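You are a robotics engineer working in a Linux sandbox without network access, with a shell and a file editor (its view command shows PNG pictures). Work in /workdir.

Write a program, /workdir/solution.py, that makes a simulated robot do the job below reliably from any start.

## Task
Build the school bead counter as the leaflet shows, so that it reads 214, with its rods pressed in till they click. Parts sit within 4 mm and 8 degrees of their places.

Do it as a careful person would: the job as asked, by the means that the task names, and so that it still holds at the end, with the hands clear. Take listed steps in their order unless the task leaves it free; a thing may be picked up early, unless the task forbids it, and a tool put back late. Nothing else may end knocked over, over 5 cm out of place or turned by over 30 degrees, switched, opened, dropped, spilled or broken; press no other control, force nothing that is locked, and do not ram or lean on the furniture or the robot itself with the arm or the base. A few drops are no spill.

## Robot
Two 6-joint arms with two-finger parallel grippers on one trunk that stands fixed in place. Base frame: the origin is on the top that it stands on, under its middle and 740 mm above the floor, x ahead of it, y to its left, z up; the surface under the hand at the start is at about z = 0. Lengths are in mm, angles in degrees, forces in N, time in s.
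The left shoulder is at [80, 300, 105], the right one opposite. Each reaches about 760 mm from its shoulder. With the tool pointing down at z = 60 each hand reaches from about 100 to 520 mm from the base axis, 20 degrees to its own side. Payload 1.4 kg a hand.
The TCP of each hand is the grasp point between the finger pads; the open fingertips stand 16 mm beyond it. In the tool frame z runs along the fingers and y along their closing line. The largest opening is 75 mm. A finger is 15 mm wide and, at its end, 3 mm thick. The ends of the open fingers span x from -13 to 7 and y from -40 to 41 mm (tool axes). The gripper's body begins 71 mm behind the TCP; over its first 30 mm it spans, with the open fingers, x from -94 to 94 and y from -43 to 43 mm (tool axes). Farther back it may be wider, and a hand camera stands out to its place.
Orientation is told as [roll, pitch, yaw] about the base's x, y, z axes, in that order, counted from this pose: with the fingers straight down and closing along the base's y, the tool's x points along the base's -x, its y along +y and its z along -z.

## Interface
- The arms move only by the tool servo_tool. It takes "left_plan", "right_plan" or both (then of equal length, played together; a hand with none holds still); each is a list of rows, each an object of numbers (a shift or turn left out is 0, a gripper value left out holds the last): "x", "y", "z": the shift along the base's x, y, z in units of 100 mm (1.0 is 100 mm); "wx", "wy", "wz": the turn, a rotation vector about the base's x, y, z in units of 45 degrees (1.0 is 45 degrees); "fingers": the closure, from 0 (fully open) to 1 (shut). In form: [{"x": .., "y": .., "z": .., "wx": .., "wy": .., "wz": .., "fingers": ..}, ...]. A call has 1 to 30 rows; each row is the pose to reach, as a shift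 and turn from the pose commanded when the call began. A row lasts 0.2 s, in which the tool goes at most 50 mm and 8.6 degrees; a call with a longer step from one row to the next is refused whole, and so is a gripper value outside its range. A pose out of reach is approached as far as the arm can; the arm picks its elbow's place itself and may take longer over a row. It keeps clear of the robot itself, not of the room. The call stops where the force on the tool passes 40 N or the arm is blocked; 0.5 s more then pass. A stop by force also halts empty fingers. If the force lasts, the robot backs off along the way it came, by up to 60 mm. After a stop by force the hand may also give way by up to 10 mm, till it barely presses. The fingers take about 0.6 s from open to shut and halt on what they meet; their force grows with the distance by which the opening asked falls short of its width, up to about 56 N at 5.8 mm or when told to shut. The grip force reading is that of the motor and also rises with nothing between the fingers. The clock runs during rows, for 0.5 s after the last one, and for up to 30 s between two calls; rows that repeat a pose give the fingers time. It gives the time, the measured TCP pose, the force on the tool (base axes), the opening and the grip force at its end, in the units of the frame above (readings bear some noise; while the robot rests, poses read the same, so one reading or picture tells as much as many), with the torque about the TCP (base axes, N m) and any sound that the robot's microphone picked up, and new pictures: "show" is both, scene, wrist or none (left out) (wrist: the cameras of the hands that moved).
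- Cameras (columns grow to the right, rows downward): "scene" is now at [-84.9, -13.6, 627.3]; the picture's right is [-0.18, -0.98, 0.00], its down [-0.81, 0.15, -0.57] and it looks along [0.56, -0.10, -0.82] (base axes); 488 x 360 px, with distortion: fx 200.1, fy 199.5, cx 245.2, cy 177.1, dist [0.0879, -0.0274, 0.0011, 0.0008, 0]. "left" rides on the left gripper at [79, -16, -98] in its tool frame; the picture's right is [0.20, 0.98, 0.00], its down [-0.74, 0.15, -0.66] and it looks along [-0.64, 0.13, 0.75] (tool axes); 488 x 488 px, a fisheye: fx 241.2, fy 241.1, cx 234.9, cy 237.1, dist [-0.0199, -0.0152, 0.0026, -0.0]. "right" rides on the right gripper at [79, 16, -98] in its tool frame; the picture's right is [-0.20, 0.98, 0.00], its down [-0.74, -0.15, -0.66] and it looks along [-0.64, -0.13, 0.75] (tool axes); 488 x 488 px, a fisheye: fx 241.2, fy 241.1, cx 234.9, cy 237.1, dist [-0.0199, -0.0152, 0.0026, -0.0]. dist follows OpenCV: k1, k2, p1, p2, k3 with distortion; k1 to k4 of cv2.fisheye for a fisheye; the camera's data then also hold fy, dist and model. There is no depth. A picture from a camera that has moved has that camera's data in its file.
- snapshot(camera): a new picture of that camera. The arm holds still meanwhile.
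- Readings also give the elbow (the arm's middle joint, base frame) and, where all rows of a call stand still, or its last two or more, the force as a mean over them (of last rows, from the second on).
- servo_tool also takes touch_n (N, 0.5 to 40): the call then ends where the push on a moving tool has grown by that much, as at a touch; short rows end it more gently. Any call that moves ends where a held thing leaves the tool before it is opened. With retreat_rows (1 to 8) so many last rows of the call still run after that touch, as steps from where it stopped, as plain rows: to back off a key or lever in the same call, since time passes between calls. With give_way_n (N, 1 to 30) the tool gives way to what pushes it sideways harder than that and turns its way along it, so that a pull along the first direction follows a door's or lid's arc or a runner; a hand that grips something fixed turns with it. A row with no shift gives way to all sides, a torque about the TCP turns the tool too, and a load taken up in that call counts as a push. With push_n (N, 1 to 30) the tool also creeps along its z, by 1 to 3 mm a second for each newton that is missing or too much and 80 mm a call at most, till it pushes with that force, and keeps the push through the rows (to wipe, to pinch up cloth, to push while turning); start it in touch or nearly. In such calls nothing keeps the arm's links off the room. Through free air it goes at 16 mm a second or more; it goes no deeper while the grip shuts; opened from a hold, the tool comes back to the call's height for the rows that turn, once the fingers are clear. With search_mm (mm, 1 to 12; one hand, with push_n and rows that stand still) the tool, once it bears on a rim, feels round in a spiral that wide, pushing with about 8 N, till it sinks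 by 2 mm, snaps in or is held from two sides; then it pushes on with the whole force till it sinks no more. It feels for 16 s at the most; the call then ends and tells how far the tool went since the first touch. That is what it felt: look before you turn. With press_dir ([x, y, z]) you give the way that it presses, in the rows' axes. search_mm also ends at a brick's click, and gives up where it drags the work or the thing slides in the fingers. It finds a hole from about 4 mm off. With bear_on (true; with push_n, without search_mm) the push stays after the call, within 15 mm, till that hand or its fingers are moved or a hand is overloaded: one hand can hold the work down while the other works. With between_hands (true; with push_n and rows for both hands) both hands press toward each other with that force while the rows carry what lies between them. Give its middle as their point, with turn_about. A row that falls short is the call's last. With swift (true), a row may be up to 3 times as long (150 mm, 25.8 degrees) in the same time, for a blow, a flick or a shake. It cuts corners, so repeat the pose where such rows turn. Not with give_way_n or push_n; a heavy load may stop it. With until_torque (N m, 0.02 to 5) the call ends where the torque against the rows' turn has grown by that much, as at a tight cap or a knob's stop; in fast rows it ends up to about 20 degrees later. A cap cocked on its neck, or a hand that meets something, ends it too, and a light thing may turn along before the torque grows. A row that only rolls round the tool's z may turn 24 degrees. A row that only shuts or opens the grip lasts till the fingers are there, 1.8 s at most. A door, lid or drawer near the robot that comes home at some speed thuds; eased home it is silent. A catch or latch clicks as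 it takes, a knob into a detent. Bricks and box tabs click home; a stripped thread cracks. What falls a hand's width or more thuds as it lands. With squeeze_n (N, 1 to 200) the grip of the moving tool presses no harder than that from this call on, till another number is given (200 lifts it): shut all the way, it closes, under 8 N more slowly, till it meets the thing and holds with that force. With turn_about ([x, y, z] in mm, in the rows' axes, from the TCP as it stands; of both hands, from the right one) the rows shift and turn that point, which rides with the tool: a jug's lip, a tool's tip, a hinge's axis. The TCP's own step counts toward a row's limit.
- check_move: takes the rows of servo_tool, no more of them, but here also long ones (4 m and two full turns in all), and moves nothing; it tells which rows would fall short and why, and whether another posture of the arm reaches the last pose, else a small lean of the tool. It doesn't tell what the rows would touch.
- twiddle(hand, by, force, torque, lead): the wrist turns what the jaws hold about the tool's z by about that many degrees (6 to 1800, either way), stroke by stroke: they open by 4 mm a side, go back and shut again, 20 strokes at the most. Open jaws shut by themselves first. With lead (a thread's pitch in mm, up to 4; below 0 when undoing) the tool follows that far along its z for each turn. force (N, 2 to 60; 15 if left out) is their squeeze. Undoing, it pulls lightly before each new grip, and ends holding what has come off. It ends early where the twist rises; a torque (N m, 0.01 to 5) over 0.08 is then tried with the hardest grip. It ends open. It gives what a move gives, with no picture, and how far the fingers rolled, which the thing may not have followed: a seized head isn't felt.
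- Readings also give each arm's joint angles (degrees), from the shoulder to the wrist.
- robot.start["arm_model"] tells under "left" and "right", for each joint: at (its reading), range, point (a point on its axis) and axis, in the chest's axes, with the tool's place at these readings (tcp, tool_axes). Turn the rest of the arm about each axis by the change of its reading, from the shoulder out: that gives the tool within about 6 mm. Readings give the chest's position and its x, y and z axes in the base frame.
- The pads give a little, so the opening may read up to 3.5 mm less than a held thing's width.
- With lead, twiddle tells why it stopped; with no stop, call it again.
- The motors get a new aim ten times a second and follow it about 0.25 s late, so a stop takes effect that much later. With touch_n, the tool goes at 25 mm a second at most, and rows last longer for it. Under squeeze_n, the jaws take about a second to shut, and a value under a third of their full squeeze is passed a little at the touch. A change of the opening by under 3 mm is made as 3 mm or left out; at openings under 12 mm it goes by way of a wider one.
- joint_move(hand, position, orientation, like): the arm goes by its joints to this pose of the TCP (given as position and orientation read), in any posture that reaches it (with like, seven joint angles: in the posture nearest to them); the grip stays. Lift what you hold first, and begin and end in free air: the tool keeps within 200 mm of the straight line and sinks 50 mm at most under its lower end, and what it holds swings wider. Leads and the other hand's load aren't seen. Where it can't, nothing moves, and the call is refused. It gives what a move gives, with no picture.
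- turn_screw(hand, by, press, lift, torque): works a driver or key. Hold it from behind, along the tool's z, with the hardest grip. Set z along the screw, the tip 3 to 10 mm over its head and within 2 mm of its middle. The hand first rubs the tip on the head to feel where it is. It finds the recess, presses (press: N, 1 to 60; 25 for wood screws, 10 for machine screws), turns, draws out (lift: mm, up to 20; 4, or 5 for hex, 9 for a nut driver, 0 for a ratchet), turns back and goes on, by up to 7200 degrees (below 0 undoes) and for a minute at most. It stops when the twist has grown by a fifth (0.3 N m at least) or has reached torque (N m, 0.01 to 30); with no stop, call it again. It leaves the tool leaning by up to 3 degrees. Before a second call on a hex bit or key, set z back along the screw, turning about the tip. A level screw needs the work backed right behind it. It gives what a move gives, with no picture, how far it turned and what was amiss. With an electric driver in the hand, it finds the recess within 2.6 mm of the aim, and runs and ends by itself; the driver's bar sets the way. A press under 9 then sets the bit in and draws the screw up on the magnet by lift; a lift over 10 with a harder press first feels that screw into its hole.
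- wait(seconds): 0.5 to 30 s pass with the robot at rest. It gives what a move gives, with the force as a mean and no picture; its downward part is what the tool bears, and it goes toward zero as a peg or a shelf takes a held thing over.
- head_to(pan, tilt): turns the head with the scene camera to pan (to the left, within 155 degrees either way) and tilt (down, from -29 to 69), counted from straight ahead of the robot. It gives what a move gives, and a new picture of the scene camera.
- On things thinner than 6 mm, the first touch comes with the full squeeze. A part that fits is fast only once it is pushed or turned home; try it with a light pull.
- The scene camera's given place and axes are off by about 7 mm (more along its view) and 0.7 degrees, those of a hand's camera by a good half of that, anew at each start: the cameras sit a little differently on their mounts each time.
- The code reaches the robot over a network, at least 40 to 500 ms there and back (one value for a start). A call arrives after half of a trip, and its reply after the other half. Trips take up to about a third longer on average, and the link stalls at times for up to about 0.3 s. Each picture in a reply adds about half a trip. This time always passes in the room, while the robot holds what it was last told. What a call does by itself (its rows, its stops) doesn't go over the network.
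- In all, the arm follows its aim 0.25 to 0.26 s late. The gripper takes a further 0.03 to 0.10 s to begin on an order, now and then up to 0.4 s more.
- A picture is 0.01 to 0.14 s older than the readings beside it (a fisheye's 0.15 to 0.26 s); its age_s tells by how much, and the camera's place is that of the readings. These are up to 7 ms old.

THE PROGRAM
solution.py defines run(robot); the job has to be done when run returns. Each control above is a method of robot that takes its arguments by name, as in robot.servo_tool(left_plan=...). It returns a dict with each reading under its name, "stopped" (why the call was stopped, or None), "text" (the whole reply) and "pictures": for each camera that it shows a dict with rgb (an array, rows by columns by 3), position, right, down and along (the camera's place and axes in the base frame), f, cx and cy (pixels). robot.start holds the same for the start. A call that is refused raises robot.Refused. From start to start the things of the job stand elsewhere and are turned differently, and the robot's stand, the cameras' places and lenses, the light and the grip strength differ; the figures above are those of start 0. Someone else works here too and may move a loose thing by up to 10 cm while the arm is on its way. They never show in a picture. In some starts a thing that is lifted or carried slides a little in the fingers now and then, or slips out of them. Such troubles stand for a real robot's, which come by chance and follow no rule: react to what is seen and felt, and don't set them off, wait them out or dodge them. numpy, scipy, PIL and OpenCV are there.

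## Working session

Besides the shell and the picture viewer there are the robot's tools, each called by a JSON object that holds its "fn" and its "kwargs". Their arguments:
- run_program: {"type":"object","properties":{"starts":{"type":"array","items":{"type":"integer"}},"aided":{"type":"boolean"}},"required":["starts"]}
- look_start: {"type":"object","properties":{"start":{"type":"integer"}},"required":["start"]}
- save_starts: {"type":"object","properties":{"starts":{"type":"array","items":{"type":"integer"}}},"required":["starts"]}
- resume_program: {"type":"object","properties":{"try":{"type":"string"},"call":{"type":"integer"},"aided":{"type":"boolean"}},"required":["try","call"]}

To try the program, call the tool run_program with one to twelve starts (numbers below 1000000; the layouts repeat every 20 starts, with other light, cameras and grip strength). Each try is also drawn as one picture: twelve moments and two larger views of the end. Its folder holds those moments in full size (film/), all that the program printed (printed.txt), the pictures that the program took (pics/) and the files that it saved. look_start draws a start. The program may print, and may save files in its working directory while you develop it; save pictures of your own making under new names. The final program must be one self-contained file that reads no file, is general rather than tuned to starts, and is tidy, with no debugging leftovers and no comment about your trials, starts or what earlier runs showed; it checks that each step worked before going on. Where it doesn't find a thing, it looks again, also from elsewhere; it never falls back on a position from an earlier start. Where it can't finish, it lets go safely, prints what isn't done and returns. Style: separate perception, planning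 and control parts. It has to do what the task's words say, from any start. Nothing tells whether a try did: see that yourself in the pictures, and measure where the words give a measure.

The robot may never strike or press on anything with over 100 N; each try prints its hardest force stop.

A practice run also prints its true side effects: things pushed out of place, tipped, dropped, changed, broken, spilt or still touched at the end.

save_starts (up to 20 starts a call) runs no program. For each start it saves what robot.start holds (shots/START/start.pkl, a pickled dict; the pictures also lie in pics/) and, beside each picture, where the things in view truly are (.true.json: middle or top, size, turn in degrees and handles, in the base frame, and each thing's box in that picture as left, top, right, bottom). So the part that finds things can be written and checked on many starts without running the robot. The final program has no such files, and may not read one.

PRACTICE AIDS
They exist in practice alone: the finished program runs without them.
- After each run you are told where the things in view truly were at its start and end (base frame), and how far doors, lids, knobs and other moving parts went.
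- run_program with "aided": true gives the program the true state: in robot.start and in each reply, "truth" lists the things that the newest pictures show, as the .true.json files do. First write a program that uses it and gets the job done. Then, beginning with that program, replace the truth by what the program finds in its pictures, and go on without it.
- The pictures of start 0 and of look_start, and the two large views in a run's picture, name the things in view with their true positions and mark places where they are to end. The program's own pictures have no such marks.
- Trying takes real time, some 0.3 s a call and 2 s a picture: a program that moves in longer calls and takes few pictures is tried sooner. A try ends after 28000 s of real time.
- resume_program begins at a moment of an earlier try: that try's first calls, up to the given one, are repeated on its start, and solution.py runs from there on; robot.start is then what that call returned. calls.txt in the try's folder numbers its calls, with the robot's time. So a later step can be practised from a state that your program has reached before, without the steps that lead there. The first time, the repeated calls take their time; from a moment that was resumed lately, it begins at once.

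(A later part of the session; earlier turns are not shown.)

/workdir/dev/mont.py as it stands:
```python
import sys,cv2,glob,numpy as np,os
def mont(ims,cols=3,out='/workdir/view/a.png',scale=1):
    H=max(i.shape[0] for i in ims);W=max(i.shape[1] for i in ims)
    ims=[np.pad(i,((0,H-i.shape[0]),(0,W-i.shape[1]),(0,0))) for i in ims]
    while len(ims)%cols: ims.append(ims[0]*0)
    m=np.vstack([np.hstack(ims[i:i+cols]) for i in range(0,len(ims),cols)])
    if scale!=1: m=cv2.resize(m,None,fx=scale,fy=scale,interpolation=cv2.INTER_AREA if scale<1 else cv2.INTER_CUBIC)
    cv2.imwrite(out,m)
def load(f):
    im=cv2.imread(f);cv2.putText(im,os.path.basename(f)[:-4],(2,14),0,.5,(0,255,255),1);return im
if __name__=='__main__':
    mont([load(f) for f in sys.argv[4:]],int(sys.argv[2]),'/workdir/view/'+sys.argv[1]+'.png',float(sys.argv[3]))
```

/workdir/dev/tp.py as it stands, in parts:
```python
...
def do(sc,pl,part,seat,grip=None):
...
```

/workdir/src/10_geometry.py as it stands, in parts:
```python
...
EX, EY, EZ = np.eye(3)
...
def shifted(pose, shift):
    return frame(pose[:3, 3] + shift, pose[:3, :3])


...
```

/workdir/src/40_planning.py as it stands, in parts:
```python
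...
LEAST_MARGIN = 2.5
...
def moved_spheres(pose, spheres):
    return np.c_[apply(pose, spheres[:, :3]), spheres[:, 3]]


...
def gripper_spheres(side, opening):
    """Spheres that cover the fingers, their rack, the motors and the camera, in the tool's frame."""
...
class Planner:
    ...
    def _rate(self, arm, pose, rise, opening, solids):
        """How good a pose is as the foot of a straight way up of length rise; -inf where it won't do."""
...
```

```bash
cd /workdir && cat src/40_planning.py
```

```text
# ======================================================================================
# Planning
# ======================================================================================

CRUISE = 205.0
LEAST_MARGIN = 2.5


def spheres_along(start, end, radius, spacing):
    """Rows of x, y, z and radius."""
    count = int(np.ceil(np.linalg.norm(np.subtract(end, start)) / spacing)) + 1
    return np.c_[np.linspace(start, end, count), np.full(count, float(radius))]


def moved_spheres(pose, spheres):
    return np.c_[apply(pose, spheres[:, :3]), spheres[:, 3]]


@functools.lru_cache(maxsize=None)
def gripper_spheres(side, opening):
    """Spheres that cover the fingers, their rack, the motors and the camera, in the tool's frame."""
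    spheres = []
    for z, radius in ((14.3, 1.7), (9, 2.2), (3, 2.8), (-4, 3.4), (-13, 4.5), (-25, 7), (-40, 10), (-55, 12.5)):
        back = -7 - 0.92 * (16 - z)
        for y in (opening / 2 + radius, -opening / 2 - radius):
            spheres.append(spheres_along([5 - radius, y, z], [back + radius, y, z], radius, 2 * radius + 2))
    spheres += [spheres_along([-81, y, -69], [-8, y, -69], 13, 20) for y in (-30, -10, 10, 30)]
    spheres.append(spheres_along([-44, 0, -115], [-44, 0, -170], 40, 30))
    spheres.append(spheres_along([10, 0, -120], [70, 0, -120], 15, 15))
    spheres.append([[-95, 0, -172, 44], [86, 18 if side == "right" else -18, -112, 30]])
    return np.vstack(spheres)


def link_spheres(arm, pose):
    """Spheres that cover the upper arm, the forearm and the wrist."""
    points = arm.kinematics.chain(arm.kinematics.joints(pose))[1]
    return np.vstack([spheres_along(points[i], points[i + 1], 45, 50)[1:] for i in (1, 2, 3)])


def clearance(spheres, solids, enough=30.0):
    """The least gap between spheres and solids, but no more than enough."""
    centres, radii = spheres[:, :3], spheres[:, 3]
    low, high = (centres - radii[:, None]).min(0), (centres + radii[:, None]).max(0)
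    for solid in solids:
        middle = solid.pose[:3, 3]
        if np.linalg.norm(np.clip(middle, low, high) - middle) < np.linalg.norm(solid.half) + enough:
            enough = min(enough, (solid.distance(centres) - radii).min())
    return enough


def hold_at(lean, point, tool_point):
    """The pose in the tool's frame of a level part that has its point at tool_point."""
    axes = attitude(0, lean).T
    return frame(tool_point - axes @ point, axes)


def low_hold(lean, point, floor_gap):
    """The hold with the fingertips over this point of a part's underside, floor_gap above it."""
    x = np.clip(lean / 10 - 1, -4, 2)
    sink = max((corner - x) * np.sin(np.radians(lean)) for corner in (-7, 5))
    return hold_at(lean, point + (floor_gap + sink) * EZ, np.array([x, 0.0, 16.0]))


def ways_to_hold(part):
    """The holds that suit a part, each with its merit, and the openings with which to come at it."""
    if isinstance(part, Rod):
        return [(hold_at(lean, (75 - depth) * EZ, -2 * EX), -0.5 * abs(lean - 12) - 0.2 * (depth - 30))
                for lean in (9, 13, 17, 21, 25) for depth in (30, 42)], (34,)
    if isinstance(part, Bead):
        return [(low_hold(lean, -6.5 * EZ, 2.5), -0.2 * abs(lean - 22))
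                for lean in (-25, -10, 5, 15, 20, 25, 30, 35, 40)], (50, 44)
    return [(low_hold(lean, np.array([x, 0.0, -9.0]), 5.0), -0.08 * abs(lean - 18) - 0.07 * abs(x))
            for lean in (-35, -28, -20, -12, 0, 12, 20, 28, 35) for x in (0, -25, 25, -50, 50)], (50, 40, 34)


def symmetries(part):
    """The turns that leave a part as it is."""
    return [flat_frame(np.zeros(3), spin) for spin in range(0, 360, 15 if part.is_round else 180)]


class Seat:
    """Where a part is to go: at a point of a body (or of the room) it just touches, and then sinks by depth."""

    def __init__(self, body, point, depth, tilts=(0,)):
        self.body, self.point, self.depth, self.tilts = body, np.asarray(point, float), depth, tilts

    def pose(self, gap=0.0):
        return (np.eye(4) if self.body is None else self.body.pose()) @ frame(self.point + gap * EZ)

    def gap(self, part):
        return apply(inverse(self.pose()), part.position())[2]


class Grip:
    """A way to pick a part up; it follows the part as more is learnt about its place."""

    def __init__(self, arm, part, tool, opening):
        self.arm, self.part, self.tool, self.opening = arm, part, tool, opening

    def pose(self, gap=0.0):
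        return shifted(self.part.pose() @ self.tool, gap * EZ)


class Stance:
    """A way to bring a held part to a seat; it follows both the seat and the part's place in the fingers."""

    def __init__(self, part, seat, turn):
        self.part, self.seat, self.turn = part, seat, turn

    def pose(self, gap=0.0):
        return self.seat.pose(gap) @ self.turn @ inverse(self.part.local_pose())


class Planner:
    """Chooses grips, stances, lookouts and routes. With whim above 0 it varies its choices."""
    POLE = Solid(frame([5.0, 0.0, 0.0]), [50.0, 50.0, 700.0], True)
    LEAST_GAP = -1.0

    def __init__(self, scene, arms):
        self.scene, self.arms = scene, arms
        self.fixtures = [self.POLE] + [Solid(frame(arm.foot), [55.0, 55.0, 150.0], True) for arm in arms]
        self.generator = np.random.default_rng(1)
        self.whim = 0.0

    # ---- Grips and stances

    def _rate(self, arm, pose, rise, opening, solids):
        """How good a pose is as the foot of a straight way up of length rise; -inf where it won't do."""
        margin = min(arm.margin(pose), arm.margin(shifted(pose, rise * EZ)))
        if margin < LEAST_MARGIN:
            return -np.inf
        spheres = moved_spheres(pose, gripper_spheres(arm.side, opening))
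        swept = np.vstack([spheres + [0, 0, height, 0] for height in (0, 4, 10, 20, 35, 55, 80, 110)])
        gap = clearance(swept[swept[:, 2] < CRUISE], solids, 10.0)
        room = clearance(np.vstack([spheres, link_spheres(arm, pose)[2:]]), self.fixtures)
        if gap < self.LEAST_GAP or room < 8:
            return -np.inf
        twist = np.abs(arm.kinematics.joints(pose)[4:]).sum()
        return (min(margin, 9) + gap + 3 * min(gap - 3, 0) + room / 4 - twist / 18
                + self.whim * self.generator.normal())

    def _best_turn(self, arm, part, hold, seat, opening):
        """The score and the turn of the best way to bring a part, so held, to a seat."""
        solids, deepest = self.scene.obstacles(part), seat.pose(-seat.depth)
        options = []
        for spin, tilt in itertools.product(symmetries(part), seat.tilts):
            underside = -part.half[2] * EZ
            turn = frame(underside, rotation(EX * tilt)) @ frame(-underside) @ spin
            options.append((self._rate(arm, deepest @ turn @ inverse(hold), seat.depth + 7, opening, solids) - abs(tilt), turn))
        return max(options, key=lambda option: option[0])

    def grip(self, part, seat, arms, at=None):
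        """The best grip on a part (as it lies, or at another pose) that can also bring it to the seat, or None."""
        holds, openings = ways_to_hold(part)
        at, solids = part.pose() if at is None else at, self.scene.obstacles(part)
        rise = 38.0 if isinstance(part, Rod) else 20.0
        best, best_score = None, -np.inf
        for arm, (hold, merit) in itertools.product(arms, holds):
            merit += self._best_turn(arm, part, hold, seat, openings[-1])[0] + (3.0 if arm is arms[0] else 0.0)
            for turn, opening in itertools.product(symmetries(part), openings) if merit > -np.inf else []:
                tool = turn @ inverse(hold)
                score = merit + self._rate(arm, at @ tool, rise, opening, solids) + 0.6 * (opening - openings[0])
                if score > best_score:
                    best, best_score = Grip(arm, part, tool, opening), score
        return best

    def stance(self, arm, seat):
        """The best way to bring what an arm holds to the seat, or None."""
        score, turn = self._best_turn(arm, arm.load, arm.load.local_pose(), seat, ways_to_hold(arm.load)[1][-1])
        return Stance(arm.load, seat, turn) if score > -np.inf else None

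    def free_depth(self, arm, stance, most):
        """How far, up to most, a stance can be followed down with the fingers open."""
        spheres = gripper_spheres(arm.side, ways_to_hold(stance.part)[1][-1])
        depth, solids = stance.seat.depth, self.scene.obstacles()
        while depth + 5 <= most and clearance(moved_spheres(stance.pose(-depth - 5), spheres), solids) > 6:
            depth += 5
        return depth

    def free_spots(self, part, near):
        """Seats on the bare table with room for a part, the nearest to a point first."""
        solids, trays = self.scene.obstacles(part) + self.fixtures, (self.scene.bead_tray, self.scene.rod_tray)
        radius = np.hypot(*part.half[:2])
        spots = [np.array([x, y, part.half[2]]) for x in range(120, 361, 20) for y in range(-300, 301, 20)]
        spots = [spot for spot in spots if not any(tray.known and tray.covers(spot) for tray in trays)
                 and clearance(np.array([[*spot, radius]]), solids) > 12]
        return [Seat(None, spot, 0.0) for spot in sorted(spots, key=lambda spot: np.linalg.norm(spot - near))]

    def handover(self, part, seat):
        """A grip and a spot on the table by which one hand can pass a part to the other, or None."""
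        for taker, giver in itertools.permutations(self.arms):
            for spot in self.free_spots(part, (taker.foot + giver.foot) / 2 + 260 * EX)[:30:3]:
                grip = self.grip(part, seat, [taker], spot.pose()) and self.grip(part, spot, [giver])
                if grip:
                    return grip, spot
        return None

    # ---- Places to look from and to rest

    def lookout(self, arm, target, heading=None):
        """The cost and the pose of the best view of a target from cruising height, if possible along heading."""
        azimuth, options = bearing(target - arm.foot), [(np.inf, None)]
        for turn, lean, back in itertools.product(range(-60, 61, 15), (20, 27, 34), (-40, 0, 50, 100, 160, 220)):
            position = target - back * direction(azimuth + turn)
            pose = frame([*position[:2], CRUISE + 10], attitude(azimuth + turn, lean))
            spheres = moved_spheres(pose, gripper_spheres(arm.side, WIDEST))
            if arm.margin(pose) > 5 and clearance(spheres, self.fixtures) > 25:
                astray = abs(turn) / 25 if heading is None else abs(wrap(azimuth + turn - heading)) / 8
                options.append((abs(back - 50) / 30 + lean / 10 + astray + self.whim * self.generator.normal(), pose))
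        return min(options, key=lambda option: option[0])

    @staticmethod
    def home(arm):
        azimuth = 40 * np.sign(arm.foot[1])
        return frame(arm.foot + 280 * direction(azimuth) + 230 * EZ, attitude(azimuth, 25))

    @staticmethod
    def search_points(near):
        """Points that cover the table, the nearest first."""
        points = [np.array([x, y, 0.0]) for x in (170, 330) for y in range(-520, 400, 170)]
        return sorted(points, key=lambda point: np.linalg.norm(point - near))

    # ---- Routes

    @staticmethod
    def column(arm, pose):
        """Poses from this one straight up to cruising height, leaning outward as far as the wrist needs."""
        axis = np.cross(direction(bearing(pose[:3, 3] - arm.foot)), EZ)
        poses, climb = [pose], CRUISE - pose[2, 3]
        for height in np.linspace(0, climb, int(np.ceil(climb / 18)) + 1)[1:] if climb > 0 else []:
            options = [frame(pose[:3, 3] + height * EZ, rotation(axis * lean) @ poses[-1][:3, :3]) for lean in range(8)]
            margins = [min(arm.margin(option), LEAST_MARGIN) for option in options]
            if max(margins) < min(1.0, arm.margin(pose)):
                break
            poses.append(options[int(np.argmax(margins))])
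        return poses

    def _spheres(self, arm, pose):
        """Spheres round the gripper, its load and the links, with the tool at this pose."""
        spheres = [moved_spheres(pose, gripper_spheres(arm.side, round(arm.opening))), link_spheres(arm, pose)[2:]]
        if arm.load:
            along = spheres_along(-arm.load.spine, arm.load.spine, arm.load.half[1], 2 * arm.load.half[1])
            spheres.append(moved_spheres(pose @ arm.load.local_pose(), along))
        return np.vstack(spheres)

    def _vias(self, arm, start, goal):
        """Poses high over the table by way of which a route may go."""
        azimuths = sorted(bearing(pose[:3, 3] - arm.foot) for pose in (start, goal))
        farthest, vias = max(start[0, 3], goal[0, 3], 330.0) + 25, []
        for _ in range(150):
            azimuth, radius, z, lean = self.generator.uniform([azimuths[0] - 20, 150, CRUISE, 18],
                                                              [azimuths[1] + 20, 440, CRUISE + 45, 34])
            pose = frame(arm.foot + radius * direction(azimuth) + z * EZ, attitude(azimuth, lean))
            if pose[0, 3] < farthest and arm.margin(pose) > 5:
                vias.append(pose)
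        return vias[:30]

    def cruise(self, arm, start, goal):
        """Legs of poses, each straight in the joints, that lead from one high pose to another."""
        solids = self.scene.obstacles() + self.fixtures
        others = np.vstack([self._spheres(other, other.pose()) for other in self.arms if other is not arm])
        nodes = [start, goal] + self._vias(arm, start, goal)
        joints = [arm.kinematics.joints(pose) for pose in nodes]

        def room(poses):
            spheres = np.vstack([self._spheres(arm, pose) for pose in poses])
            large = spheres[spheres[:, 3] > 12]
            apart = np.linalg.norm(large[:, None, :3] - others[:, :3], axis=2) - large[:, 3:] - others[:, 3]
            return min(clearance(spheres, solids), apart.min() - 15, min(pose[2, 3] for pose in poses) - CRUISE + 32)

        def leg(a, b):
            steps = int(np.ceil(np.abs(joints[b] - joints[a]).max() / 4)) + 1
            return [arm.kinematics.chain(between_joints)[0] for between_joints in np.linspace(joints[a], joints[b], steps + 1)]

        def length(path):
            return sum(np.linalg.norm(joints[b] - joints[a]) + 15 for a, b in zip(path, path[1:]))

        leg_room = functools.lru_cache(maxsize=None)(lambda a, b: room(leg(a, b)))
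        paths = [(0, *vias, 1) for count in range(3) for vias in itertools.permutations(range(2, len(nodes)), count)]
        paths.sort(key=length)
        most = min(room([start]), room([goal]))
        for wanted in (min(22.0, most - 3), min(12.0, most - 8), min(4.0, most - 12)):
            for path in paths:
                if all(leg_room(a, b) > wanted for a, b in zip(path, path[1:])):
                    return [leg(a, b)[1:] for a, b in zip(path, path[1:])]
        return None
```

```bash
cd /workdir && cat src/50_control.py src/60_task.py
```

```text
# ======================================================================================
# Control
# ======================================================================================

class Setback(Exception):
    """A step didn't work, and may be tried again."""


def reading_of(reply, side):
    roll, pitch, yaw = reply[side + "_orientation"]
    return frame(reply[side + "_position"], rotation(EZ * yaw) @ rotation(EY * pitch) @ rotation(EX * roll) @ TOOL_DOWN)


class Hand:
    """Moves one arm to true poses, and keeps its model in step with the readings.

    aim is the reading that was last asked for. In free air it is set to the present reading before
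    each move, which takes out sag; in touch it is kept, so that the strain of the soft arm is known.
    """
    MOUNT_SIGMA = [3.3, 2.5, 3.3, 0.4, 0.4, 0.4]
    STIFFNESS = np.array([1.5, 1.5, 1.45, 0.4, 0.4, 0.4])
    MOST_ROWS = 30

    def __init__(self, robot, belief, side):
        start = robot.start
        self.robot, self.side = robot, side
        self.aim = reading_of(start, side)
        self.arm = Arm(belief, side, np.add(start["chest position"], start["arm_model"][side]["point"][0]), self.aim)
        self.arm.opening = start[side + "_grip_width"]
        self.mount = inverse(self.aim) @ picture_pose(start["pictures"][side])
        self.camera = Camera(belief, self.mount, self.MOUNT_SIGMA, self.arm)
        self.fingers = Fingers(belief, self.arm)
        fit_part(View(start["pictures"][side], self.camera, self.fingers), self.fingers, [])
        self.sounds = ""

    def view(self):
        picture = self.robot.snapshot(camera=self.side)["pictures"][self.side]
        self.arm.moved_to(picture_pose(picture) @ inverse(self.mount))
        return View(picture, self.camera, self.fingers)

    def _play(self, readings, stride=38.0, opening=None):
        """Asks for these readings in turn, in rows no longer than stride."""
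        steps = []
        for a, b in zip([self.aim] + readings, readings):
            distance, angle = gap_between(a, b)
            count = int(max(1, np.ceil(distance / stride), np.ceil(angle / 7.5)))
            steps += [between(a, b, (i + 1) / count) for i in range(count)]
        grip = {} if opening is None else {"fingers": 1 - opening / WIDEST}
        for first in range(0, len(steps), self.MOST_ROWS):
            batch, rows = steps[first:first + self.MOST_ROWS], []
            for step in batch:
                change = np.r_[(step[:3, 3] - self.aim[:3, 3]) / 100, turn_of(step[:3, :3] @ self.aim[:3, :3].T) / 45]
                rows.append(dict(zip(("x", "y", "z", "wx", "wy", "wz"), change.tolist()), **grip))
            reply = self.robot.servo_tool(**{self.side + "_plan": rows})
            self.arm.moved_to(reading_of(reply, self.side))
            self.arm.opening = reply[self.side + "_grip_width"]
            self.sounds += reply.get("heard") or ""
            self.aim = self.arm.reading if reply["stopped"] else batch[-1]
            if reply["stopped"]:
                raise Setback(f"the {self.side} arm was stopped: {reply['stopped']}")

    def follow(self, poses, stride=38.0, opening=None):
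        """Goes through free air."""
        self.aim = self.arm.reading
        self._play([self.arm.reading_for(pose) for pose in poses], stride, opening)

    def settle(self, pose, tolerance, point=(0, 0, 0)):
        """Goes through free air till a point of the tool's frame is within tolerance of its place."""
        for _ in range(7):
            now = self.arm.pose()
            miss, angle = apply(pose, point) - apply(now, point), gap_between(now, pose)[1]
            if np.linalg.norm(miss * [1, 1, 0.6]) < tolerance and angle < 1.0:
                break
            self.follow([pose if angle > 0.6 else shifted(now, miss)], 12.0)
        self.aim = self.arm.reading

    def push(self, pose, stride, force=0.0):
        """Goes on in touch; with force, asks each joint for as much more as it yields when pressing down so hard."""
        joints = self.arm.joints_for(pose)
        tool, points, axes = self.arm.kinematics.chain(joints)
        torques = np.sum(axes * np.cross(tool[:3, 3] - points, -force * EZ), 1) / 1000
        self._play([self.arm.kinematics.chain(joints + torques / self.STIFFNESS)[0]] * 2, stride)

    def relax(self):
        """Takes back the strain of a push."""
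        self._play([self.arm.reading] * 2, 10.0)

    def set_fingers(self, opening):
        self._play([self.aim], opening=opening)

    def spans(self, part):
        """Whether the fingers stand as far apart as the part is wide."""
        return -4.0 < self.arm.opening - 2 * part.half[1] < 2.5


class Worker:
    """The skills of the two hands: looking, travelling, picking up and mating."""
    HEAD_SIGMA = [8.0, 8.0, 8.0, 0.9, 0.9, 0.9]
    NUDGES = [(0.0, 0.0), (0.0, 0.0), (1.8, 0.0), (-1.8, 0.0), (0.0, 1.8), (0.0, -1.8)]

    def __init__(self, robot):
        self.robot, belief = robot, Belief()
        self.hands = [Hand(robot, belief, side) for side in ("right", "left")]
        self.head = Camera(belief, picture_pose(robot.start["pictures"]["scene"]), self.HEAD_SIGMA)
        self.scene = Scene(belief)
        self.planner = Planner(self.scene, [hand.arm for hand in self.hands])
        self.busy = self.hands[0]

    # ---- Travelling

    def rise(self, hand):
        column = self.planner.column(hand.arm, hand.arm.pose())
        if column[-1][2, 3] > column[0][2, 3] + 6:
            hand.follow(column[1:])

    def travel(self, hand, pose, short=0.0, opening=None):
        """Goes up, across at cruising height, and down to short above a pose; the other hand makes way."""
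        if hand is not self.busy:
            self.park(self.busy)
            self.busy = hand
        self.rise(hand)
        column = self.planner.column(hand.arm, pose)
        legs = self.planner.cruise(hand.arm, hand.arm.pose(), column[-1])
        if legs is None:
            raise Setback(f"the {hand.side} arm has no clear way")
        hand.follow([step for leg in legs for step in leg + leg[-1:]], 45.0, opening)
        descent = [step for step in column[-2::-1] if step[2, 3] >= pose[2, 3] + short]
        if descent:
            hand.follow(descent)

    def park(self, hand):
        self.busy = hand
        if gap_between(hand.arm.pose(), self.planner.home(hand.arm))[0] > 30:
            self.travel(hand, self.planner.home(hand.arm))

    # ---- Looking

    def head_view(self):
        return View(self.robot.snapshot(camera="scene")["pictures"]["scene"], self.head)

    def check_load(self, hand):
        part = hand.arm.load
        if part and not hand.spans(part):
            self.scene.slipped_out(hand.arm)
            raise Setback(f"the {part.name} has slipped out of the fingers")

    def look(self, hand, *wanted, around=None):
        """Takes a picture with a hand's camera; returns whether it confirms all the wanted parts."""
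        self.check_load(hand)
        confirmed = self.scene.observe(hand.view(), wanted, around)
        return all(part in confirmed for part in wanted)

    def inspect(self, part, target, heading=None):
        """Looks for a part from a lookout over target, with the hand that has the better view."""
        options = [(*self.planner.lookout(hand.arm, target, heading), hand) for hand in self.hands]
        _, pose, hand = min(options, key=lambda option: option[0] - 3 * (option[2] is self.busy))
        if pose is None:
            return False
        self.travel(hand, pose)
        return self.look(hand, part, around=target)

    def locate(self, part):
        """Searches for a lost part: with the head's camera, at its last place, and then all over the table."""
        self.scene.overview(self.head_view())
        near = part.position() if part.known else self.busy.arm.pose()[:3, 3]
        for target in ([near] if part.known else []) + self.planner.search_points(near):
            if self.inspect(part, target):
                return
        raise Setback(f"the {part.name} isn't to be found")

    def calibrate(self, hand, target):
        """Lets a hand's camera learn from the base and the beads how its arm truly stands."""
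        for turn in (0, -35, 35):
            pose = self.planner.lookout(hand.arm, target, bearing(target - hand.arm.foot) + turn)[1]
            self.travel(hand, pose)
            view = hand.view()
            if self.scene.calibrate(view):
                self.scene.observe(view)
                return
        raise Setback(f"the {hand.side} camera doesn't recognise the parts")

    # ---- Picking up

    def _check_place(self, hand, anchor, planned, pose_now):
        """Looks, and makes sure that a plan made for a pose still holds."""
        self.look(hand, anchor)
        if anchor.lost:
            raise Setback(f"the {anchor.name} isn't where it was")
        distance, angle = gap_between(planned, pose_now())
        if distance > 15 or angle > 7:
            raise Setback(f"the {anchor.name} lies otherwise than planned")

    def pick(self, grip):
        hand = next(hand for hand in self.hands if hand.arm is grip.arm)
        part, planned = grip.part, grip.pose()
        self.travel(hand, planned, 60.0 if isinstance(part, Rod) else 45.0, grip.opening)
        for gap in (18.0, 0.0):
            self._check_place(hand, part.parent or part, planned, grip.pose)
            hand.settle(grip.pose(gap), 1.0 if gap == 0 else 2.0)
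        hand.set_fingers(0.0)
        if not hand.spans(part):
            hand.set_fingers(grip.opening)
            part.lost = True
            raise Setback(f"the fingers have missed the {part.name}")
        self.scene.grasped(hand.arm, part)
        return hand

    def fetch(self, parts, seat):
        """Takes one of these parts in a hand that can bring it to the seat, by way of the other hand if need be."""
        for hand in self.hands:
            if hand.arm.load in parts:
                return hand
        if all(part.lost for part in parts):
            self.locate(parts[0].parent or parts[0])
        parts = sorted(parts, key=lambda part: (part.lost, np.linalg.norm(part.position() - seat.pose()[:3, 3])))
        for part in parts:
            grip = self.planner.grip(part, seat, self.planner.arms)
            if grip:
                return self.pick(grip)
        handover = isinstance(parts[0], Bead) and self.planner.handover(parts[0], seat)
        if not handover:
            raise Setback(f"there is no way to grip the {parts[0].name}")
        self.put_down(self.pick(handover[0]), handover[1])
        grip = self.planner.grip(parts[0], seat, self.planner.arms)
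        if not grip:
            raise Setback(f"there is no way to grip the {parts[0].name}")
        return self.pick(grip)

    # ---- Putting down and mating

    def let_go(self, hand, pose, sigma, parent=None, pivot=(0, 0, 0)):
        """Opens the fingers on a part that then comes to rest at pose, and draws the hand up."""
        hand.relax()
        hand.set_fingers(ways_to_hold(hand.arm.load)[1][-1])
        self.scene.released(hand.arm, pose, sigma, parent, pivot)
        self.rise(hand)

    def put_down(self, hand, spot):
        part, stance = hand.arm.load, self.planner.stance(hand.arm, spot)
        if not stance:
            raise Setback(f"there is no way to put the {part.name} down")
        self.travel(hand, stance.pose(), 25.0)
        self.look(hand)
        hand.settle(stance.pose(3.0), 1.5)
        hand.push(stance.pose(-2.0), 3.0)
        self.let_go(hand, flat_frame(spot.point, part.heading()), self.scene.NUDGE / 3)
        self.look(hand, part)

    def _line_up(self, hand, stance, planned, end):
        """Hovers just over the seat till a picture shows the part there."""
        for _ in range(4):
            hand.settle(stance.pose(6.0), 1.5, end)
            self._check_place(hand, self.scene.base, planned, stance.seat.pose)
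            if gap_between(hand.arm.pose(), stance.pose(6.0))[0] < 3.5:
                break

    def mate(self, hand, seat, probe, entered):
        """Starts the held part into its seat, feeling that it goes in deeper than entered; returns the stance."""
        part = hand.arm.load
        for _ in range(3):
            stance, planned = self.planner.stance(hand.arm, seat), seat.pose()
            if not stance:
                raise Setback(f"there is no way to bring the {part.name} to its place")
            self.travel(hand, stance.pose(), CRUISE)
            aimed = stance.pose()
            self._check_place(hand, self.scene.base, planned, seat.pose)
            if gap_between(aimed, stance.pose())[1] < 4:
                break
        for nudge in self.NUDGES:
            end = apply(part.local_pose(), -part.half[2] * EZ)
            self._line_up(hand, stance, planned, end)
            nudge = rotation(EZ * bearing(-stance.pose()[:3, 0])) @ [*nudge, 0.0]
            hand.settle(shifted(stance.pose(3.0), nudge), 0.6, end)
            hand.push(shifted(stance.pose(-probe), nudge), 4.0)
            self.check_load(hand)
            depth = -seat.gap(part)
            if depth > entered:
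                return stance
            hand.push(shifted(stance.pose(6.0), nudge), 6.0)
            self.scene.touched(part, depth - 0.8)
        raise Setback(f"the {part.name} doesn't go in")


class Assembly:
    """The steps of the leaflet."""
    ATTEMPTS = 8

    def __init__(self, robot):
        self.robot, self.worker = robot, Worker(robot)
        self.scene, self.base = self.worker.scene, self.worker.scene.base

    def survey(self):
        """Finds the base and the beads, and calibrates both arms on them."""
        worker, scene = self.worker, self.scene
        right, left = worker.hands
        scene.first_overview(View(self.robot.start["pictures"]["scene"], worker.head))
        if self.base.lost or sum(not bead.lost for bead in scene.beads) < 3:
            worker.park(left)
            worker.park(right)
            scene.first_overview(worker.head_view())
        beads = [bead.position() for bead in scene.beads if not bead.lost]
        if self.base.lost or not beads:
            raise Setback("the base and the beads aren't to be seen")
        worker.rise(right)
        worker.busy = left
        worker.calibrate(left, np.mean(beads, 0))
        worker.calibrate(right, self.base.position())

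    def _need_base(self):
        if self.base.lost:
            self.worker.locate(self.base)

    def fit_rod(self, hole):
        worker, scene, base = self.worker, self.scene, self.base
        self._need_base()
        if not scene.holder.known or scene.rod_tray.lost:
            worker.locate(scene.rod_tray)
            if not scene.holder.known:
                raise Setback("the rods aren't to be seen")
        seat = Seat(base, base.mouth(hole) + Rod.half[2] * EZ, base.HOLE_DEPTH)
        hand = worker.fetch([rod for rod in scene.rods if rod not in base.rods], seat)
        rod, hand.sounds = hand.arm.load, ""
        stance = worker.mate(hand, seat, probe=13.0, entered=4.0)
        for force in (17.0, 25.0, 33.0):
            if "snap" not in hand.sounds:
                hand.push(stance.pose(-seat.depth), 6.0, force)
        if "snap" not in hand.sounds:
            raise Setback("the rod hasn't clicked")
        base.rods[hole] = rod
        worker.let_go(hand, frame(seat.point - seat.depth * EZ), [0.2, 0.2, 0.5, 0.4, 0.4, 0.0], base, -Rod.half * EZ)
        base.loosen(self.scene.NUDGE / 4)
        worker.look(hand, base)

    def read_labels(self):
        """Looks at the base's long sides till it is clear which rod counts the hundreds."""
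        self._need_base()
        for side in (90, -90):
            if abs(self.base.sense) < 3:
                self.worker.inspect(self.base, self.base.position(), self.base.heading() + side)
        if self.base.sense == 0:
            raise Setback("the labels on the base can't be read")

    def thread_bead(self, column):
        worker, base = self.worker, self.base
        self._need_base()
        hole = base.hole_of(column)
        stack = base.stacks[hole]
        seat = Seat(base.rods[hole], (Rod.half[2] + Bead.half[2]) * EZ, 40.0)
        hand = worker.fetch(self.scene.loose_beads(COLUMNS[column][0]), seat)
        bead = hand.arm.load
        stance = worker.mate(hand, seat, probe=15.0, entered=7.5)
        hand.push(stance.pose(-worker.planner.free_depth(hand.arm, stance, 70.0)), 10.0)
        rest = frame(base.mouth(hole) + (2 * len(stack) + 1) * Bead.half[2] * EZ)
        stack.append(bead)
        worker.let_go(hand, rest, [1.0, 1.0, 0.5, 0.5, 0.5, 0.0], base)
        base.loosen(self.scene.NUDGE / 4)
        worker.look(hand, base, bead)

    def fit_rail(self):
        worker, base, rail = self.worker, self.base, self.scene.rail
        self._need_base()
        top = base.half[2] - base.HOLE_DEPTH + 2 * Rod.half[2]
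        seat = Seat(base, (top + rail.half[2]) * EZ, rail.SOCKET_DEPTH, tilts=(0, -3, 3, -6, 6))
        hand = worker.fetch([rail], seat)
        stance = worker.mate(hand, seat, probe=12.0, entered=6.0)
        hand.push(stance.pose(-seat.depth), 4.0, 6.0)
        worker.let_go(hand, frame(seat.point - seat.depth * EZ), [0.7, 0.7, 2.0, 1.0, 1.0, 0.5], base)
        base.loosen(self.scene.NUDGE / 4)
        worker.look(hand, base, rail)

    def steps(self):
        """Yields each step's name and action, in the leaflet's order."""
        yield "finding the parts", self.survey
        for hole in sorted(range(3), key=lambda hole: -apply(self.base.pose(), self.base.mouth(hole))[1]):
            yield "pressing in a rod", functools.partial(self.fit_rod, hole)
        yield "reading the labels", self.read_labels
        for column, (colour, count) in enumerate(COLUMNS):
            for _ in range(count):
                yield f"threading a {colour} bead", functools.partial(self.thread_bead, column)
        yield "setting the rail on", self.fit_rail

    def attempt(self, name, action):
        """Tries a step till it works; returns whether it did."""
        for count in range(self.ATTEMPTS):
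            self.worker.planner.whim = 0.7 * max(0, count - 1)
            try:
                action()
                return True
            except (Setback, self.robot.Refused) as setback:
                print(f"{name}: {setback}")
                self.recover()
        return False

    def recover(self):
        """Takes the strain off the working hand and draws it up."""
        hand = self.worker.busy
        try:
            hand.relax()
            self.worker.rise(hand)
        except (Setback, self.robot.Refused) as setback:
            print(f"drawing back: {setback}")

    def finish(self):
        for hand in self.worker.hands:
            self.worker.park(hand)


def run(robot):
    assembly = Assembly(robot)
    for name, action in assembly.steps():
        if not assembly.attempt(name, action):
            print(f"Not done: {name}, and the steps after it.")
            break
    else:
        print("The bead counter is built and reads 214.")
    assembly.attempt("clearing the hands", assembly.finish)
```

```bash
cd /workdir && cat dev/dbg.py dev/mk.sh dev/L.py dev/tp.py; ls runs dev
```

```text
# ---------------- development wrapper ----------------
import pickle,time,traceback,builtins
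np.set_printoptions(precision=1,suppress=True,linewidth=220)
TR=[];LOG=[];STATE={'truth':None,'t':0,'fits':[],'n':0,'ims':[]}
def tr(*a): TR.append(f'[{len(LOG)-1} {STATE["t"]:.0f}s] '+' '.join(map(str,a)))
def print(*a): tr('PRINT',*a);builtins.print(f'[{len(LOG)-1}]',*a)
class Logged:
    def __init__(s,robot): s._r=robot;s.start=robot.start;s.Refused=robot.Refused;LOG.append(('start',{},robot.start))
    def __getattr__(s,name):
        def call(**kw):
            rep=getattr(s._r,name)(**kw);small=dict(rep)
            if rep.get('pictures'): small['pictures']={k:{a:b for a,b in v.items() if a!='rgb'} for k,v in rep['pictures'].items()}
            LOG.append((name,kw,small));STATE['t']=rep.get('time_s',STATE['t'])
            if rep.get('pictures'): STATE['truth']=rep.get('truth')
            if rep.get('heard') or rep['stopped']: tr('HEARD',rep.get('heard'),'STOP',rep['stopped'])
            extra=[l for l in rep['text'].split('\n') if l and not l.startswith(('left_','right_','chest','head','time','left joints','right joints','heard'))]
            if extra and name!='snapshot': tr('TEXT',extra)
            return rep
        return call
def overlay(view,scene,gain=110):
    im=np.clip(view.image[...,::-1]*gain*[.75,1,1.16],0,255).astype(np.uint8);sc=2
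    im=cv2.resize(im,None,fx=sc,fy=sc,interpolation=cv2.INTER_CUBIC)
    for p in scene.parts:
        if not p.known: continue
        o=Outline(view,p,scene._screens(p))
        if len(o.local)==0: continue
        pl,me=o.edges(3.);good=((np.abs(pl)<1.2)&(me>.25)).any(1)
        for u,g in zip(o.start,good):
            x,y=np.round((u+.5)*sc-.5).astype(int)
            if 0<=x<im.shape[1] and 0<=y<im.shape[0]: im[y:y+2,x:x+2]=(0,0,255) if p.lost else (255,255,0) if g else (255,0,255)
    cv2.putText(im,str(len(LOG)-1),(5,40),0,1.3,(0,255,255),3)
    return im
def short(p): return p.colour[0].upper() if isinstance(p,Bead) else {'base':'B','rod':'r','rail':'RL','bead tray':'bt','rod tray':'rt','rod holder':'H'}.get(p.name,'f')
_fit_part=fit_part
def fit_part(view,part,*a):
    s=_fit_part(view,part,*a)
    if s is not None: STATE['fits'].append(f'{short(part)}{"*" if isinstance(part.parent,Arm) else ""}{"" if s>=part.least_support else "!"}{min(99,100*s):.0f}')
    return s
TN={'base':'bead counter base','rod':'wooden counter rod','rail':'blue top rail','bead tray':'white bead tray','rod tray':'white rod tray'}
def true_of(p):
    T=STATE['truth'] or [];T=T.get('things',T) if isinstance(T,dict) else T
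    c=[np.array(t['centre'],float) for t in T if t['name']==TN.get(p.name,p.name)]
    return min(c,key=lambda c:np.linalg.norm(c-p.position())) if c else None
def hook(cls,name,after,before=None):
    f=getattr(cls,name)
    def g(self,*a,**k):
        if before: before(self,*a,**k)
        r=f(self,*a,**k)
        if after: after(self,r,*a,**k)
        return r
    setattr(cls,name,g)
def seen(self,r,view,wanted=(),around=None):
    out='look '+' '.join(STATE['fits']);STATE['fits']=[]
    ps=list(wanted)+[p for p in self.parts if isinstance(p.parent,Arm)]
    for p in ps:
        t=true_of(p);out+=f' | {short(p)} {p.position()}'+('' if t is None else f' e{p.position()-t}')
        if isinstance(p.parent,Arm): out+=f' held {self.belief.mean[p.block]}'
    tr(out,'sense',self.base.sense);cv2.imwrite(f'o{len(LOG)-1:03d}.jpg',overlay(view,self),[1,85])
hook(Scene,'observe',seen)
def over(self,r,view):
    tr('overview',[(short(p),p.position()[:2].round().tolist()) for p in self.parts if not p.lost and p.parent is None]);cv2.imwrite(f'o{len(LOG)-1:03d}.jpg',overlay(view,self),[1,85])
hook(Scene,'overview',over);hook(Scene,'first_overview',over)
hook(Scene,'calibrate',lambda s,r,v:tr('calibrate',r))
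def desc(arm,P):
    lean=np.degrees(np.arctan2(-P[2,0],-P[2,2]));h=bearing(np.cross(P[:3,1],EZ))
    return f'{arm.side[0]} {P[:3,3].round()} L{lean:.0f} d{wrap(h-bearing(P[:3,3]-arm.foot)):.0f} m{arm.margin(P):.0f}'
hook(Worker,'pick',None,lambda s,g:tr('PICK',g.part.name,desc(g.arm,g.pose()),'o',g.opening))
hook(Planner,'stance',lambda s,r,arm,seat:tr('stance',r and desc(arm,r.pose())))
hook(Scene,'grasped',lambda s,r,arm,p:tr('grasped',arm.opening,p.hold[:3,3],p.hold[:3,2]*57.3))
hook(Scene,'touched',lambda s,r,p,e:tr('MISSED excess',round(e,1)))
hook(Assembly,'attempt',None,lambda s,name,a:tr('==',name))
def force(h): return np.array(next(r for n,k,r in LOG[::-1] if h.side+'_contact_force' in r)[h.side+'_contact_force'])
hook(Hand,'push',lambda h,r,pose,stride,F=0:tr('push',F,'rest',h.arm.pose()[:3,3]-pose[:3,3],'F',force(h),'w',h.arm.opening))
def settled(h,r,pose,tol,point=(0,0,0)):
    m=apply(pose,point)-apply(h.arm.pose(),point)
    if np.linalg.norm(m*[1,1,.6])>tol: tr('unsettled',m,round(gap_between(pose,h.arm.pose())[1],1),'F',force(h))
hook(Hand,'settle',settled)
def followed(h,r,poses,*a,**k):
    d,w=gap_between(poses[-1],h.arm.pose())
    if d>9 or w>3: tr('lag',round(d,1),round(w,1),h.arm.pose()[:3,3]-poses[-1][:3,3],'F',force(h))
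hook(Hand,'follow',followed)
_run=run
def run(robot):
    t0=time.time()
    try: _run(Logged(robot))
    except Exception: print(traceback.format_exc())
    finally:
        builtins.print('calls',len(LOG),'pics',sum(n=='snapshot' for n,k,r in LOG),'cpu %.0f'%time.process_time())
        open('trace.txt','w').write('\n'.join(TR)+'\n');pickle.dump(LOG,open('log.pkl','wb'))
#!/bin/bash
cd /workdir; if [ "$1" = final ]; then cat src/*.py > solution.py; else cat src/*.py dev/dbg.py > solution.py; fi; python3 -m py_compile solution.py; wc -l solution.py
import glob,json,sys,pickle,time
for _f in sorted(glob.glob('/workdir/src/*.py')): exec(compile(open(_f).read(),_f,'exec'))
from mont import mont
np.set_printoptions(precision=2,suppress=True,linewidth=200)
def loadlog(n): return pickle.load(open(glob.glob(f'/workdir/runs/{n:03d}_*/log.pkl')[0],'rb'))
def start(i): return pickle.load(open(f'/workdir/shots/{i}/start.pkl','rb'))
def truth(i): return json.load(open(f'/workdir/shots/{i}/pics/000_scene.true.json'))['things']
def rpose(rep,h):
    r,p,y=rep[h+'_orientation'];return frame(rep[h+'_position'],rotation(EZ*y)@rotation(EY*p)@rotation(EX*r)@TOOL_DOWN)
def overlay(view,parts,solids=lambda p:[],sc=1,gain=110):
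    im=np.clip(view.image[...,::-1]*gain*[.75,1,1.16],0,255).astype(np.uint8)
    im=cv2.resize(im,None,fx=sc,fy=sc,interpolation=cv2.INTER_CUBIC)
    for p in parts:
        o=Outline(view,p,solids(p))
        if len(o.local)==0: continue
        pl,me=o.edges(3.);good=((np.abs(pl)<1)&(me>.25)).any(1)
        for u,g in zip(o.start,good):
            x,y=np.round((u+.5)*sc-.5).astype(int)
            if 0<=x<im.shape[1] and 0<=y<im.shape[0]: im[y:y+1+(sc>1),x:x+1+(sc>1)]=(255,255,0) if g else (255,0,255)
    return im
# offline planning on the true layouts
from L import *
def things(i):
    T={}
    for f in glob.glob(f'/workdir/shots/{i}/pics/*.true.json'):
        for t in json.load(open(f))['things']: T[(t['name'],tuple(t['centre']))]=t
    return list(T.values())
def true_scene(i):
    T=things(i);s=start(i);b=Belief();sc=Scene(b)
    arms=[Arm(b,h,(60,y),rpose(s,h)) for h,y in(('right',-300),('left',300))]
    g=lambda n:[t for t in T if t['name']==n]
    def put(p,pos,yaw,parent=None): p.place(flat_frame(pos,yaw),np.zeros(6),parent);p.known,p.lost=True,False
    t=g('bead counter base')[0];put(sc.base,t['centre'],t['yaw'])
    t=g('white rod tray')[0];put(sc.rod_tray,[*t['centre'][:2],6.5],t['yaw'])
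    put(sc.holder,[0,40,10.5],0,sc.rod_tray)
    for k,r in enumerate(sc.rods): put(r,[55*(k-1),0,64],0,sc.holder)
    t=g('blue top rail')[0];put(sc.rail,t['centre'],t['yaw'])
    t=g('white bead tray')
    if t: put(sc.bead_tray,[*t[0]['centre'][:2],6.5],t[0]['yaw'])
    else:
        r=min((x for x in g('red bead') if x['centre'][2]>9),key=lambda x:x['centre'][1]);put(sc.bead_tray,[r['centre'][0]+28,r['centre'][1]+48,6.5],-90)
    for c,_ in COLUMNS:
        for bd,t in zip([x for x in sc.beads if x.colour==c],g(c+' bead')): put(bd,np.array(t['centre'])-[0,0,.5],0)
    cam=Camera(b,picture_pose(s['pictures']['scene']));sc.heaps=find_heaps(View(s['pictures']['scene'],cam))
    return sc,arms,Planner(sc,arms)
def desc(arm,P):
    q=arm.kinematics.joints(P);lean=np.degrees(np.arctan2(-P[2,0],-P[2,2]));h=bearing(np.cross(P[:3,1],EZ))
    return f'{arm.side[0]} L{lean:.0f} d{wrap(h-bearing(P[:3,3]-arm.foot)):.0f} m{arm.margin(P):.0f}'
def go(pl,arm,P):
    a=pl.column(arm,arm.pose());c=pl.column(arm,P);legs=pl.cruise(arm,a[-1],c[-1]);arm.moved_to(arm.reading_for(P))
    return ('' if legs and len(legs)==1 else f' v{legs and len(legs)}')+('' if c[-1][2,3]>200 else f' top{c[-1][2,3]:.0f}')
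def do(sc,pl,part,seat,grip=None):
    g=grip or pl.grip(part,seat,pl.arms)
    if not g: return None
    arm=g.arm;arm.opening=g.opening
    for o in pl.arms:
        if o is not arm: o.moved_to(o.reading_for(pl.home(o)))
    gap=clearance(moved_spheres(g.pose(),gripper_spheres(arm.side,g.opening)),sc.obstacles(part))
    out=desc(arm,g.pose())+f' o{g.opening} c{gap:.0f}'+go(pl,arm,g.pose());sc.grasped(arm,part);arm.opening=2*part.half[1]
    st=pl.stance(arm,seat)
    if not st: return out+' NO STANCE'
    out+=' > '+desc(arm,st.pose(7))+go(pl,arm,st.pose())
    if isinstance(part,Bead) and seat.body: out+=f' dp{pl.free_depth(arm,st,70):.0f}'
    if isinstance(part,Rail): out+=f' tilt{np.degrees(np.arccos(st.turn[2,2])):.0f} x{part.pivot[0]:.0f}'
    if isinstance(part,Rod): out+=f' g{75-part.pivot[2]:.0f}'
    return out
if __name__=='__main__':
  for i in map(int,sys.argv[1:]):
    t0=time.time();sc,arms,pl=true_scene(i);base=sc.base;base.sense=1;print('==',i,len(sc.heaps))
    for hole in sorted(range(3),key=lambda h:-apply(base.pose(),base.mouth(h))[1]):
        seat=Seat(base,base.mouth(hole)+75*EZ,20.);rod=min((r for r in sc.rods if r not in base.rods),key=lambda r:np.linalg.norm(r.position()-seat.pose()[:3,3]))
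        print(' rod',do(sc,pl,rod,seat),end=' |');base.rods[hole]=rod;rod.place(frame(seat.point-20*EZ),np.zeros(6),base)
        for a in arms: a.load=None
    print()
    for k,(c,n) in enumerate(COLUMNS):
        for j in range(n):
            seat=Seat(base.rods[k],81.5*EZ,40.);bs=sorted(sc.loose_beads(c),key=lambda r:np.linalg.norm(r.position()-seat.pose()[:3,3]))
            for bd in bs:
                r=do(sc,pl,bd,seat)
                if r: break
            if not r:
                bd=bs[0];h=pl.handover(bd,seat)
                if h:
                    r='FERRY '+do(sc,pl,bd,h[1],h[0])+str(h[1].point);sc.released(h[0].arm,h[1].pose(),np.zeros(6));r+=' '+str(do(sc,pl,bd,seat))
            print(' ',c[0],r,end=' |');bd.place(frame(base.mouth(k)+(6.5+13*j)*EZ),np.zeros(6),base)
            for a in arms: a.load=None
    print('\n rail',do(sc,pl,sc.rail,Seat(base,154*EZ,10.,(0,-3,3,-6,6))),'%.0fs'%(time.time()-t0))
dev:
L.py
a2.py
a2b.py
a3.py
a5.py
cal14.pkl
cal14b.pkl
calib.py
cam.py
col.py
dbg.py
e1.py
e2.py
e3.py
e4.py
e5.py
explib.py
fastkin.py
kin.py
lib.py
mk.sh
model.py
mont.py
p14.pkl
q.py
reach.py
t1.py
t2.py
t3.py
t4.py
t5.py
t6.py
t7.py
tp.py
x.py

runs:
002_start1
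003_start14
004_start14
005_start14
006_start14
007_start14
008_start0
008_start1
008_start14
```

```bash
cd /workdir && python3 - <<'E'
import re
p='src/40_planning.py';s=open(p).read()
s=s.replace('''    def _rate(self, arm, pose, rise, opening, solids):
        """How good a pose is as the foot of a straight way up of length rise; -inf where it won't do."""
        margin = min(arm.margin(pose), arm.margin(shifted(pose, rise * EZ)))
        if margin < LEAST_MARGIN:
            return -np.inf
        spheres = moved_spheres(pose, gripper_spheres(arm.side, opening))
        swept = np.vstack([spheres + [0, 0, height, 0] for height in (0, 4, 10, 20, 35, 55, 80, 110)])
''','''    def _rate(self, arm, part, pose, rise, opening, solids):
        """How good a pose is for gripping or releasing a part at the foot of a way up; -inf where it won't do."""
        margin = min(arm.margin(pose), arm.margin(shifted(pose, rise * EZ)))
        if margin < LEAST_MARGIN:
            return -np.inf
        spheres = moved_spheres(pose, gripper_spheres(arm.side, opening))
        closing = [moved_spheres(pose, gripper_spheres(arm.side, width)) for width in np.arange(2 * part.half[1], opening, 6)]
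        swept = np.vstack([spheres + [0, 0, height, 0] for height in (0, 4, 10, 20, 35, 55, 80, 110)] + closing)
''')
s=s.replace("self._rate(arm, deepest @","self._rate(arm, part, deepest @").replace("self._rate(arm, at @ tool","self._rate(arm, part, at @ tool")
open(p,'w').write(s)
p='src/50_control.py';s=open(p).read()
s=s.replace("return -4.0 < self.arm.opening - 2 * part.half[1] < 2.5","return -4.0 < self.arm.opening - 2 * part.half[1] < 0.3")
open(p,'w').write(s)
E
cd dev && python3 tp.py 14 7 11 12 && cd .. && dev/mk.sh
```

```text
== 14 16
 rod r L13 d-4 m24 o34 c16 > r L13 d3 m17 g30 | rod r L13 d8 m25 o34 c16 > r L13 d-3 m18 g30 | rod r L13 d2 m25 o34 c30 > r L13 d-6 m17 g30 |
  r r L20 d-34 m48 o50 c13 > r L20 d3 m19 dp70 |  r r L20 d-39 m36 o50 c13 > r L20 d3 m19 dp70 |  y r L20 d-77 m17 o50 c9 > r L20 d-3 m18 dp65 |  g r L25 d-10 m59 o50 c7 > r L25 d-6 m21 dp70 |  g r L25 d-14 m55 o50 c7 > r L25 d-6 m21 dp70 |  g r L25 d-17 m50 o50 c7 > r L25 d-6 m21 dp70 |  g r L20 d-19 m23 o50 c6 > r L20 d-6 m17 dp70 |
 rail r L20 d-55 m37 o50 c12 > r L20 d54 m9 tilt0 x20 8s
== 7 15
 rod r L13 d6 m24 o34 c16 > r L13 d-1 m17 g30 | rod r L13 d3 m25 o34 c16 > r L13 d-2 m17 g30 | rod r L13 d-2 m25 o34 c30 > r L13 d-5 m18 g30 |
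  r r L25 d-19 m58 o50 c7 > r L25 d-5 m23 dp60 |  r r L20 d-74 m31 o50 c9 > r L20 d-5 m18 dp70 |  y r L20 d-37 m43 o50 c13 > r L20 d-2 m17 dp70 |  g r L25 d-10 m59 o50 c7 > r L25 d-1 m22 dp70 |  g r L20 d-29 m44 o50 c11 > r L20 d-1 m17 dp70 |  g r L25 d17 m21 o50 c12 > r L25 d-1 m21 dp70 |  g r L30 d23 m21 o50 c9 > r L30 d-1 m26 dp70 |
 rail r L20 d99 m14 o34 c1 > r L20 d-67 m4 tilt0 x45 8s
== 11 13
 rod r L13 d2 m24 o34 c16 > r L13 d3 m18 g30 | rod r L13 d-1 m25 o34 c16 > r L13 d-5 m17 g30 | rod r L13 d-5 m25 o34 c30 > r L13 d6 m16 g30 |
  r r L20 d-34 m48 o50 c13 > r L20 d6 m14 dp60 |  r r L15 d-76 m23 o50 c10 > r L15 d6 m11 dp55 |  y r L35 d23 m34 o50 c10 > r L35 d11 m31 dp55 |  g r L25 d-10 m59 o50 c7 > r L25 d3 m24 dp70 |  g r L20 d-29 m44 o50 c11 > r L20 d3 m19 dp70 |  g r L20 d-19 m23 o50 c6 > r L20 d3 m19 dp70 |  g r L35 d17 m44 o50 c11 > r L35 d3 m36 dp55 |
 rail r L20 d-73 m39 o40 c4 > r L20 d37 m13 tilt0 x20 8s
== 12 13
 rod r L13 d-1 m24 o34 c16 > r L13 d-3 m17 g30 | rod r L13 d-4 m25 o34 c16 > r L13 d7 m14 g30 | rod r L13 d7 m25 o34 c30 > r L13 d-4 m8 v2 g30 |
  r r L20 d-34 m48 o50 c13 > r L20 d-4 m6 dp70 |  r r L20 d-39 m36 o50 c13 > r L20 d-4 m6 dp70 |  y r L15 d-61 m16 o50 c10 > r L15 d7 m9 dp60 |  g r L25 d-10 m59 o50 c7 > r L25 d-3 m21 dp50 |  g r L20 d-29 m44 o50 c11 > r L20 d-3 m17 dp60 |  g r L20 d-75 m28 o50 c9 v2 > r L20 d-3 m17 dp60 |  g r L35 d25 m25 o50 c14 > r L35 d13 m29 dp55 |
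 rail r L12 d99 m22 o50 c8 > r L12 d-19 m8 tilt0 x-47 8s
2017 solution.py
```

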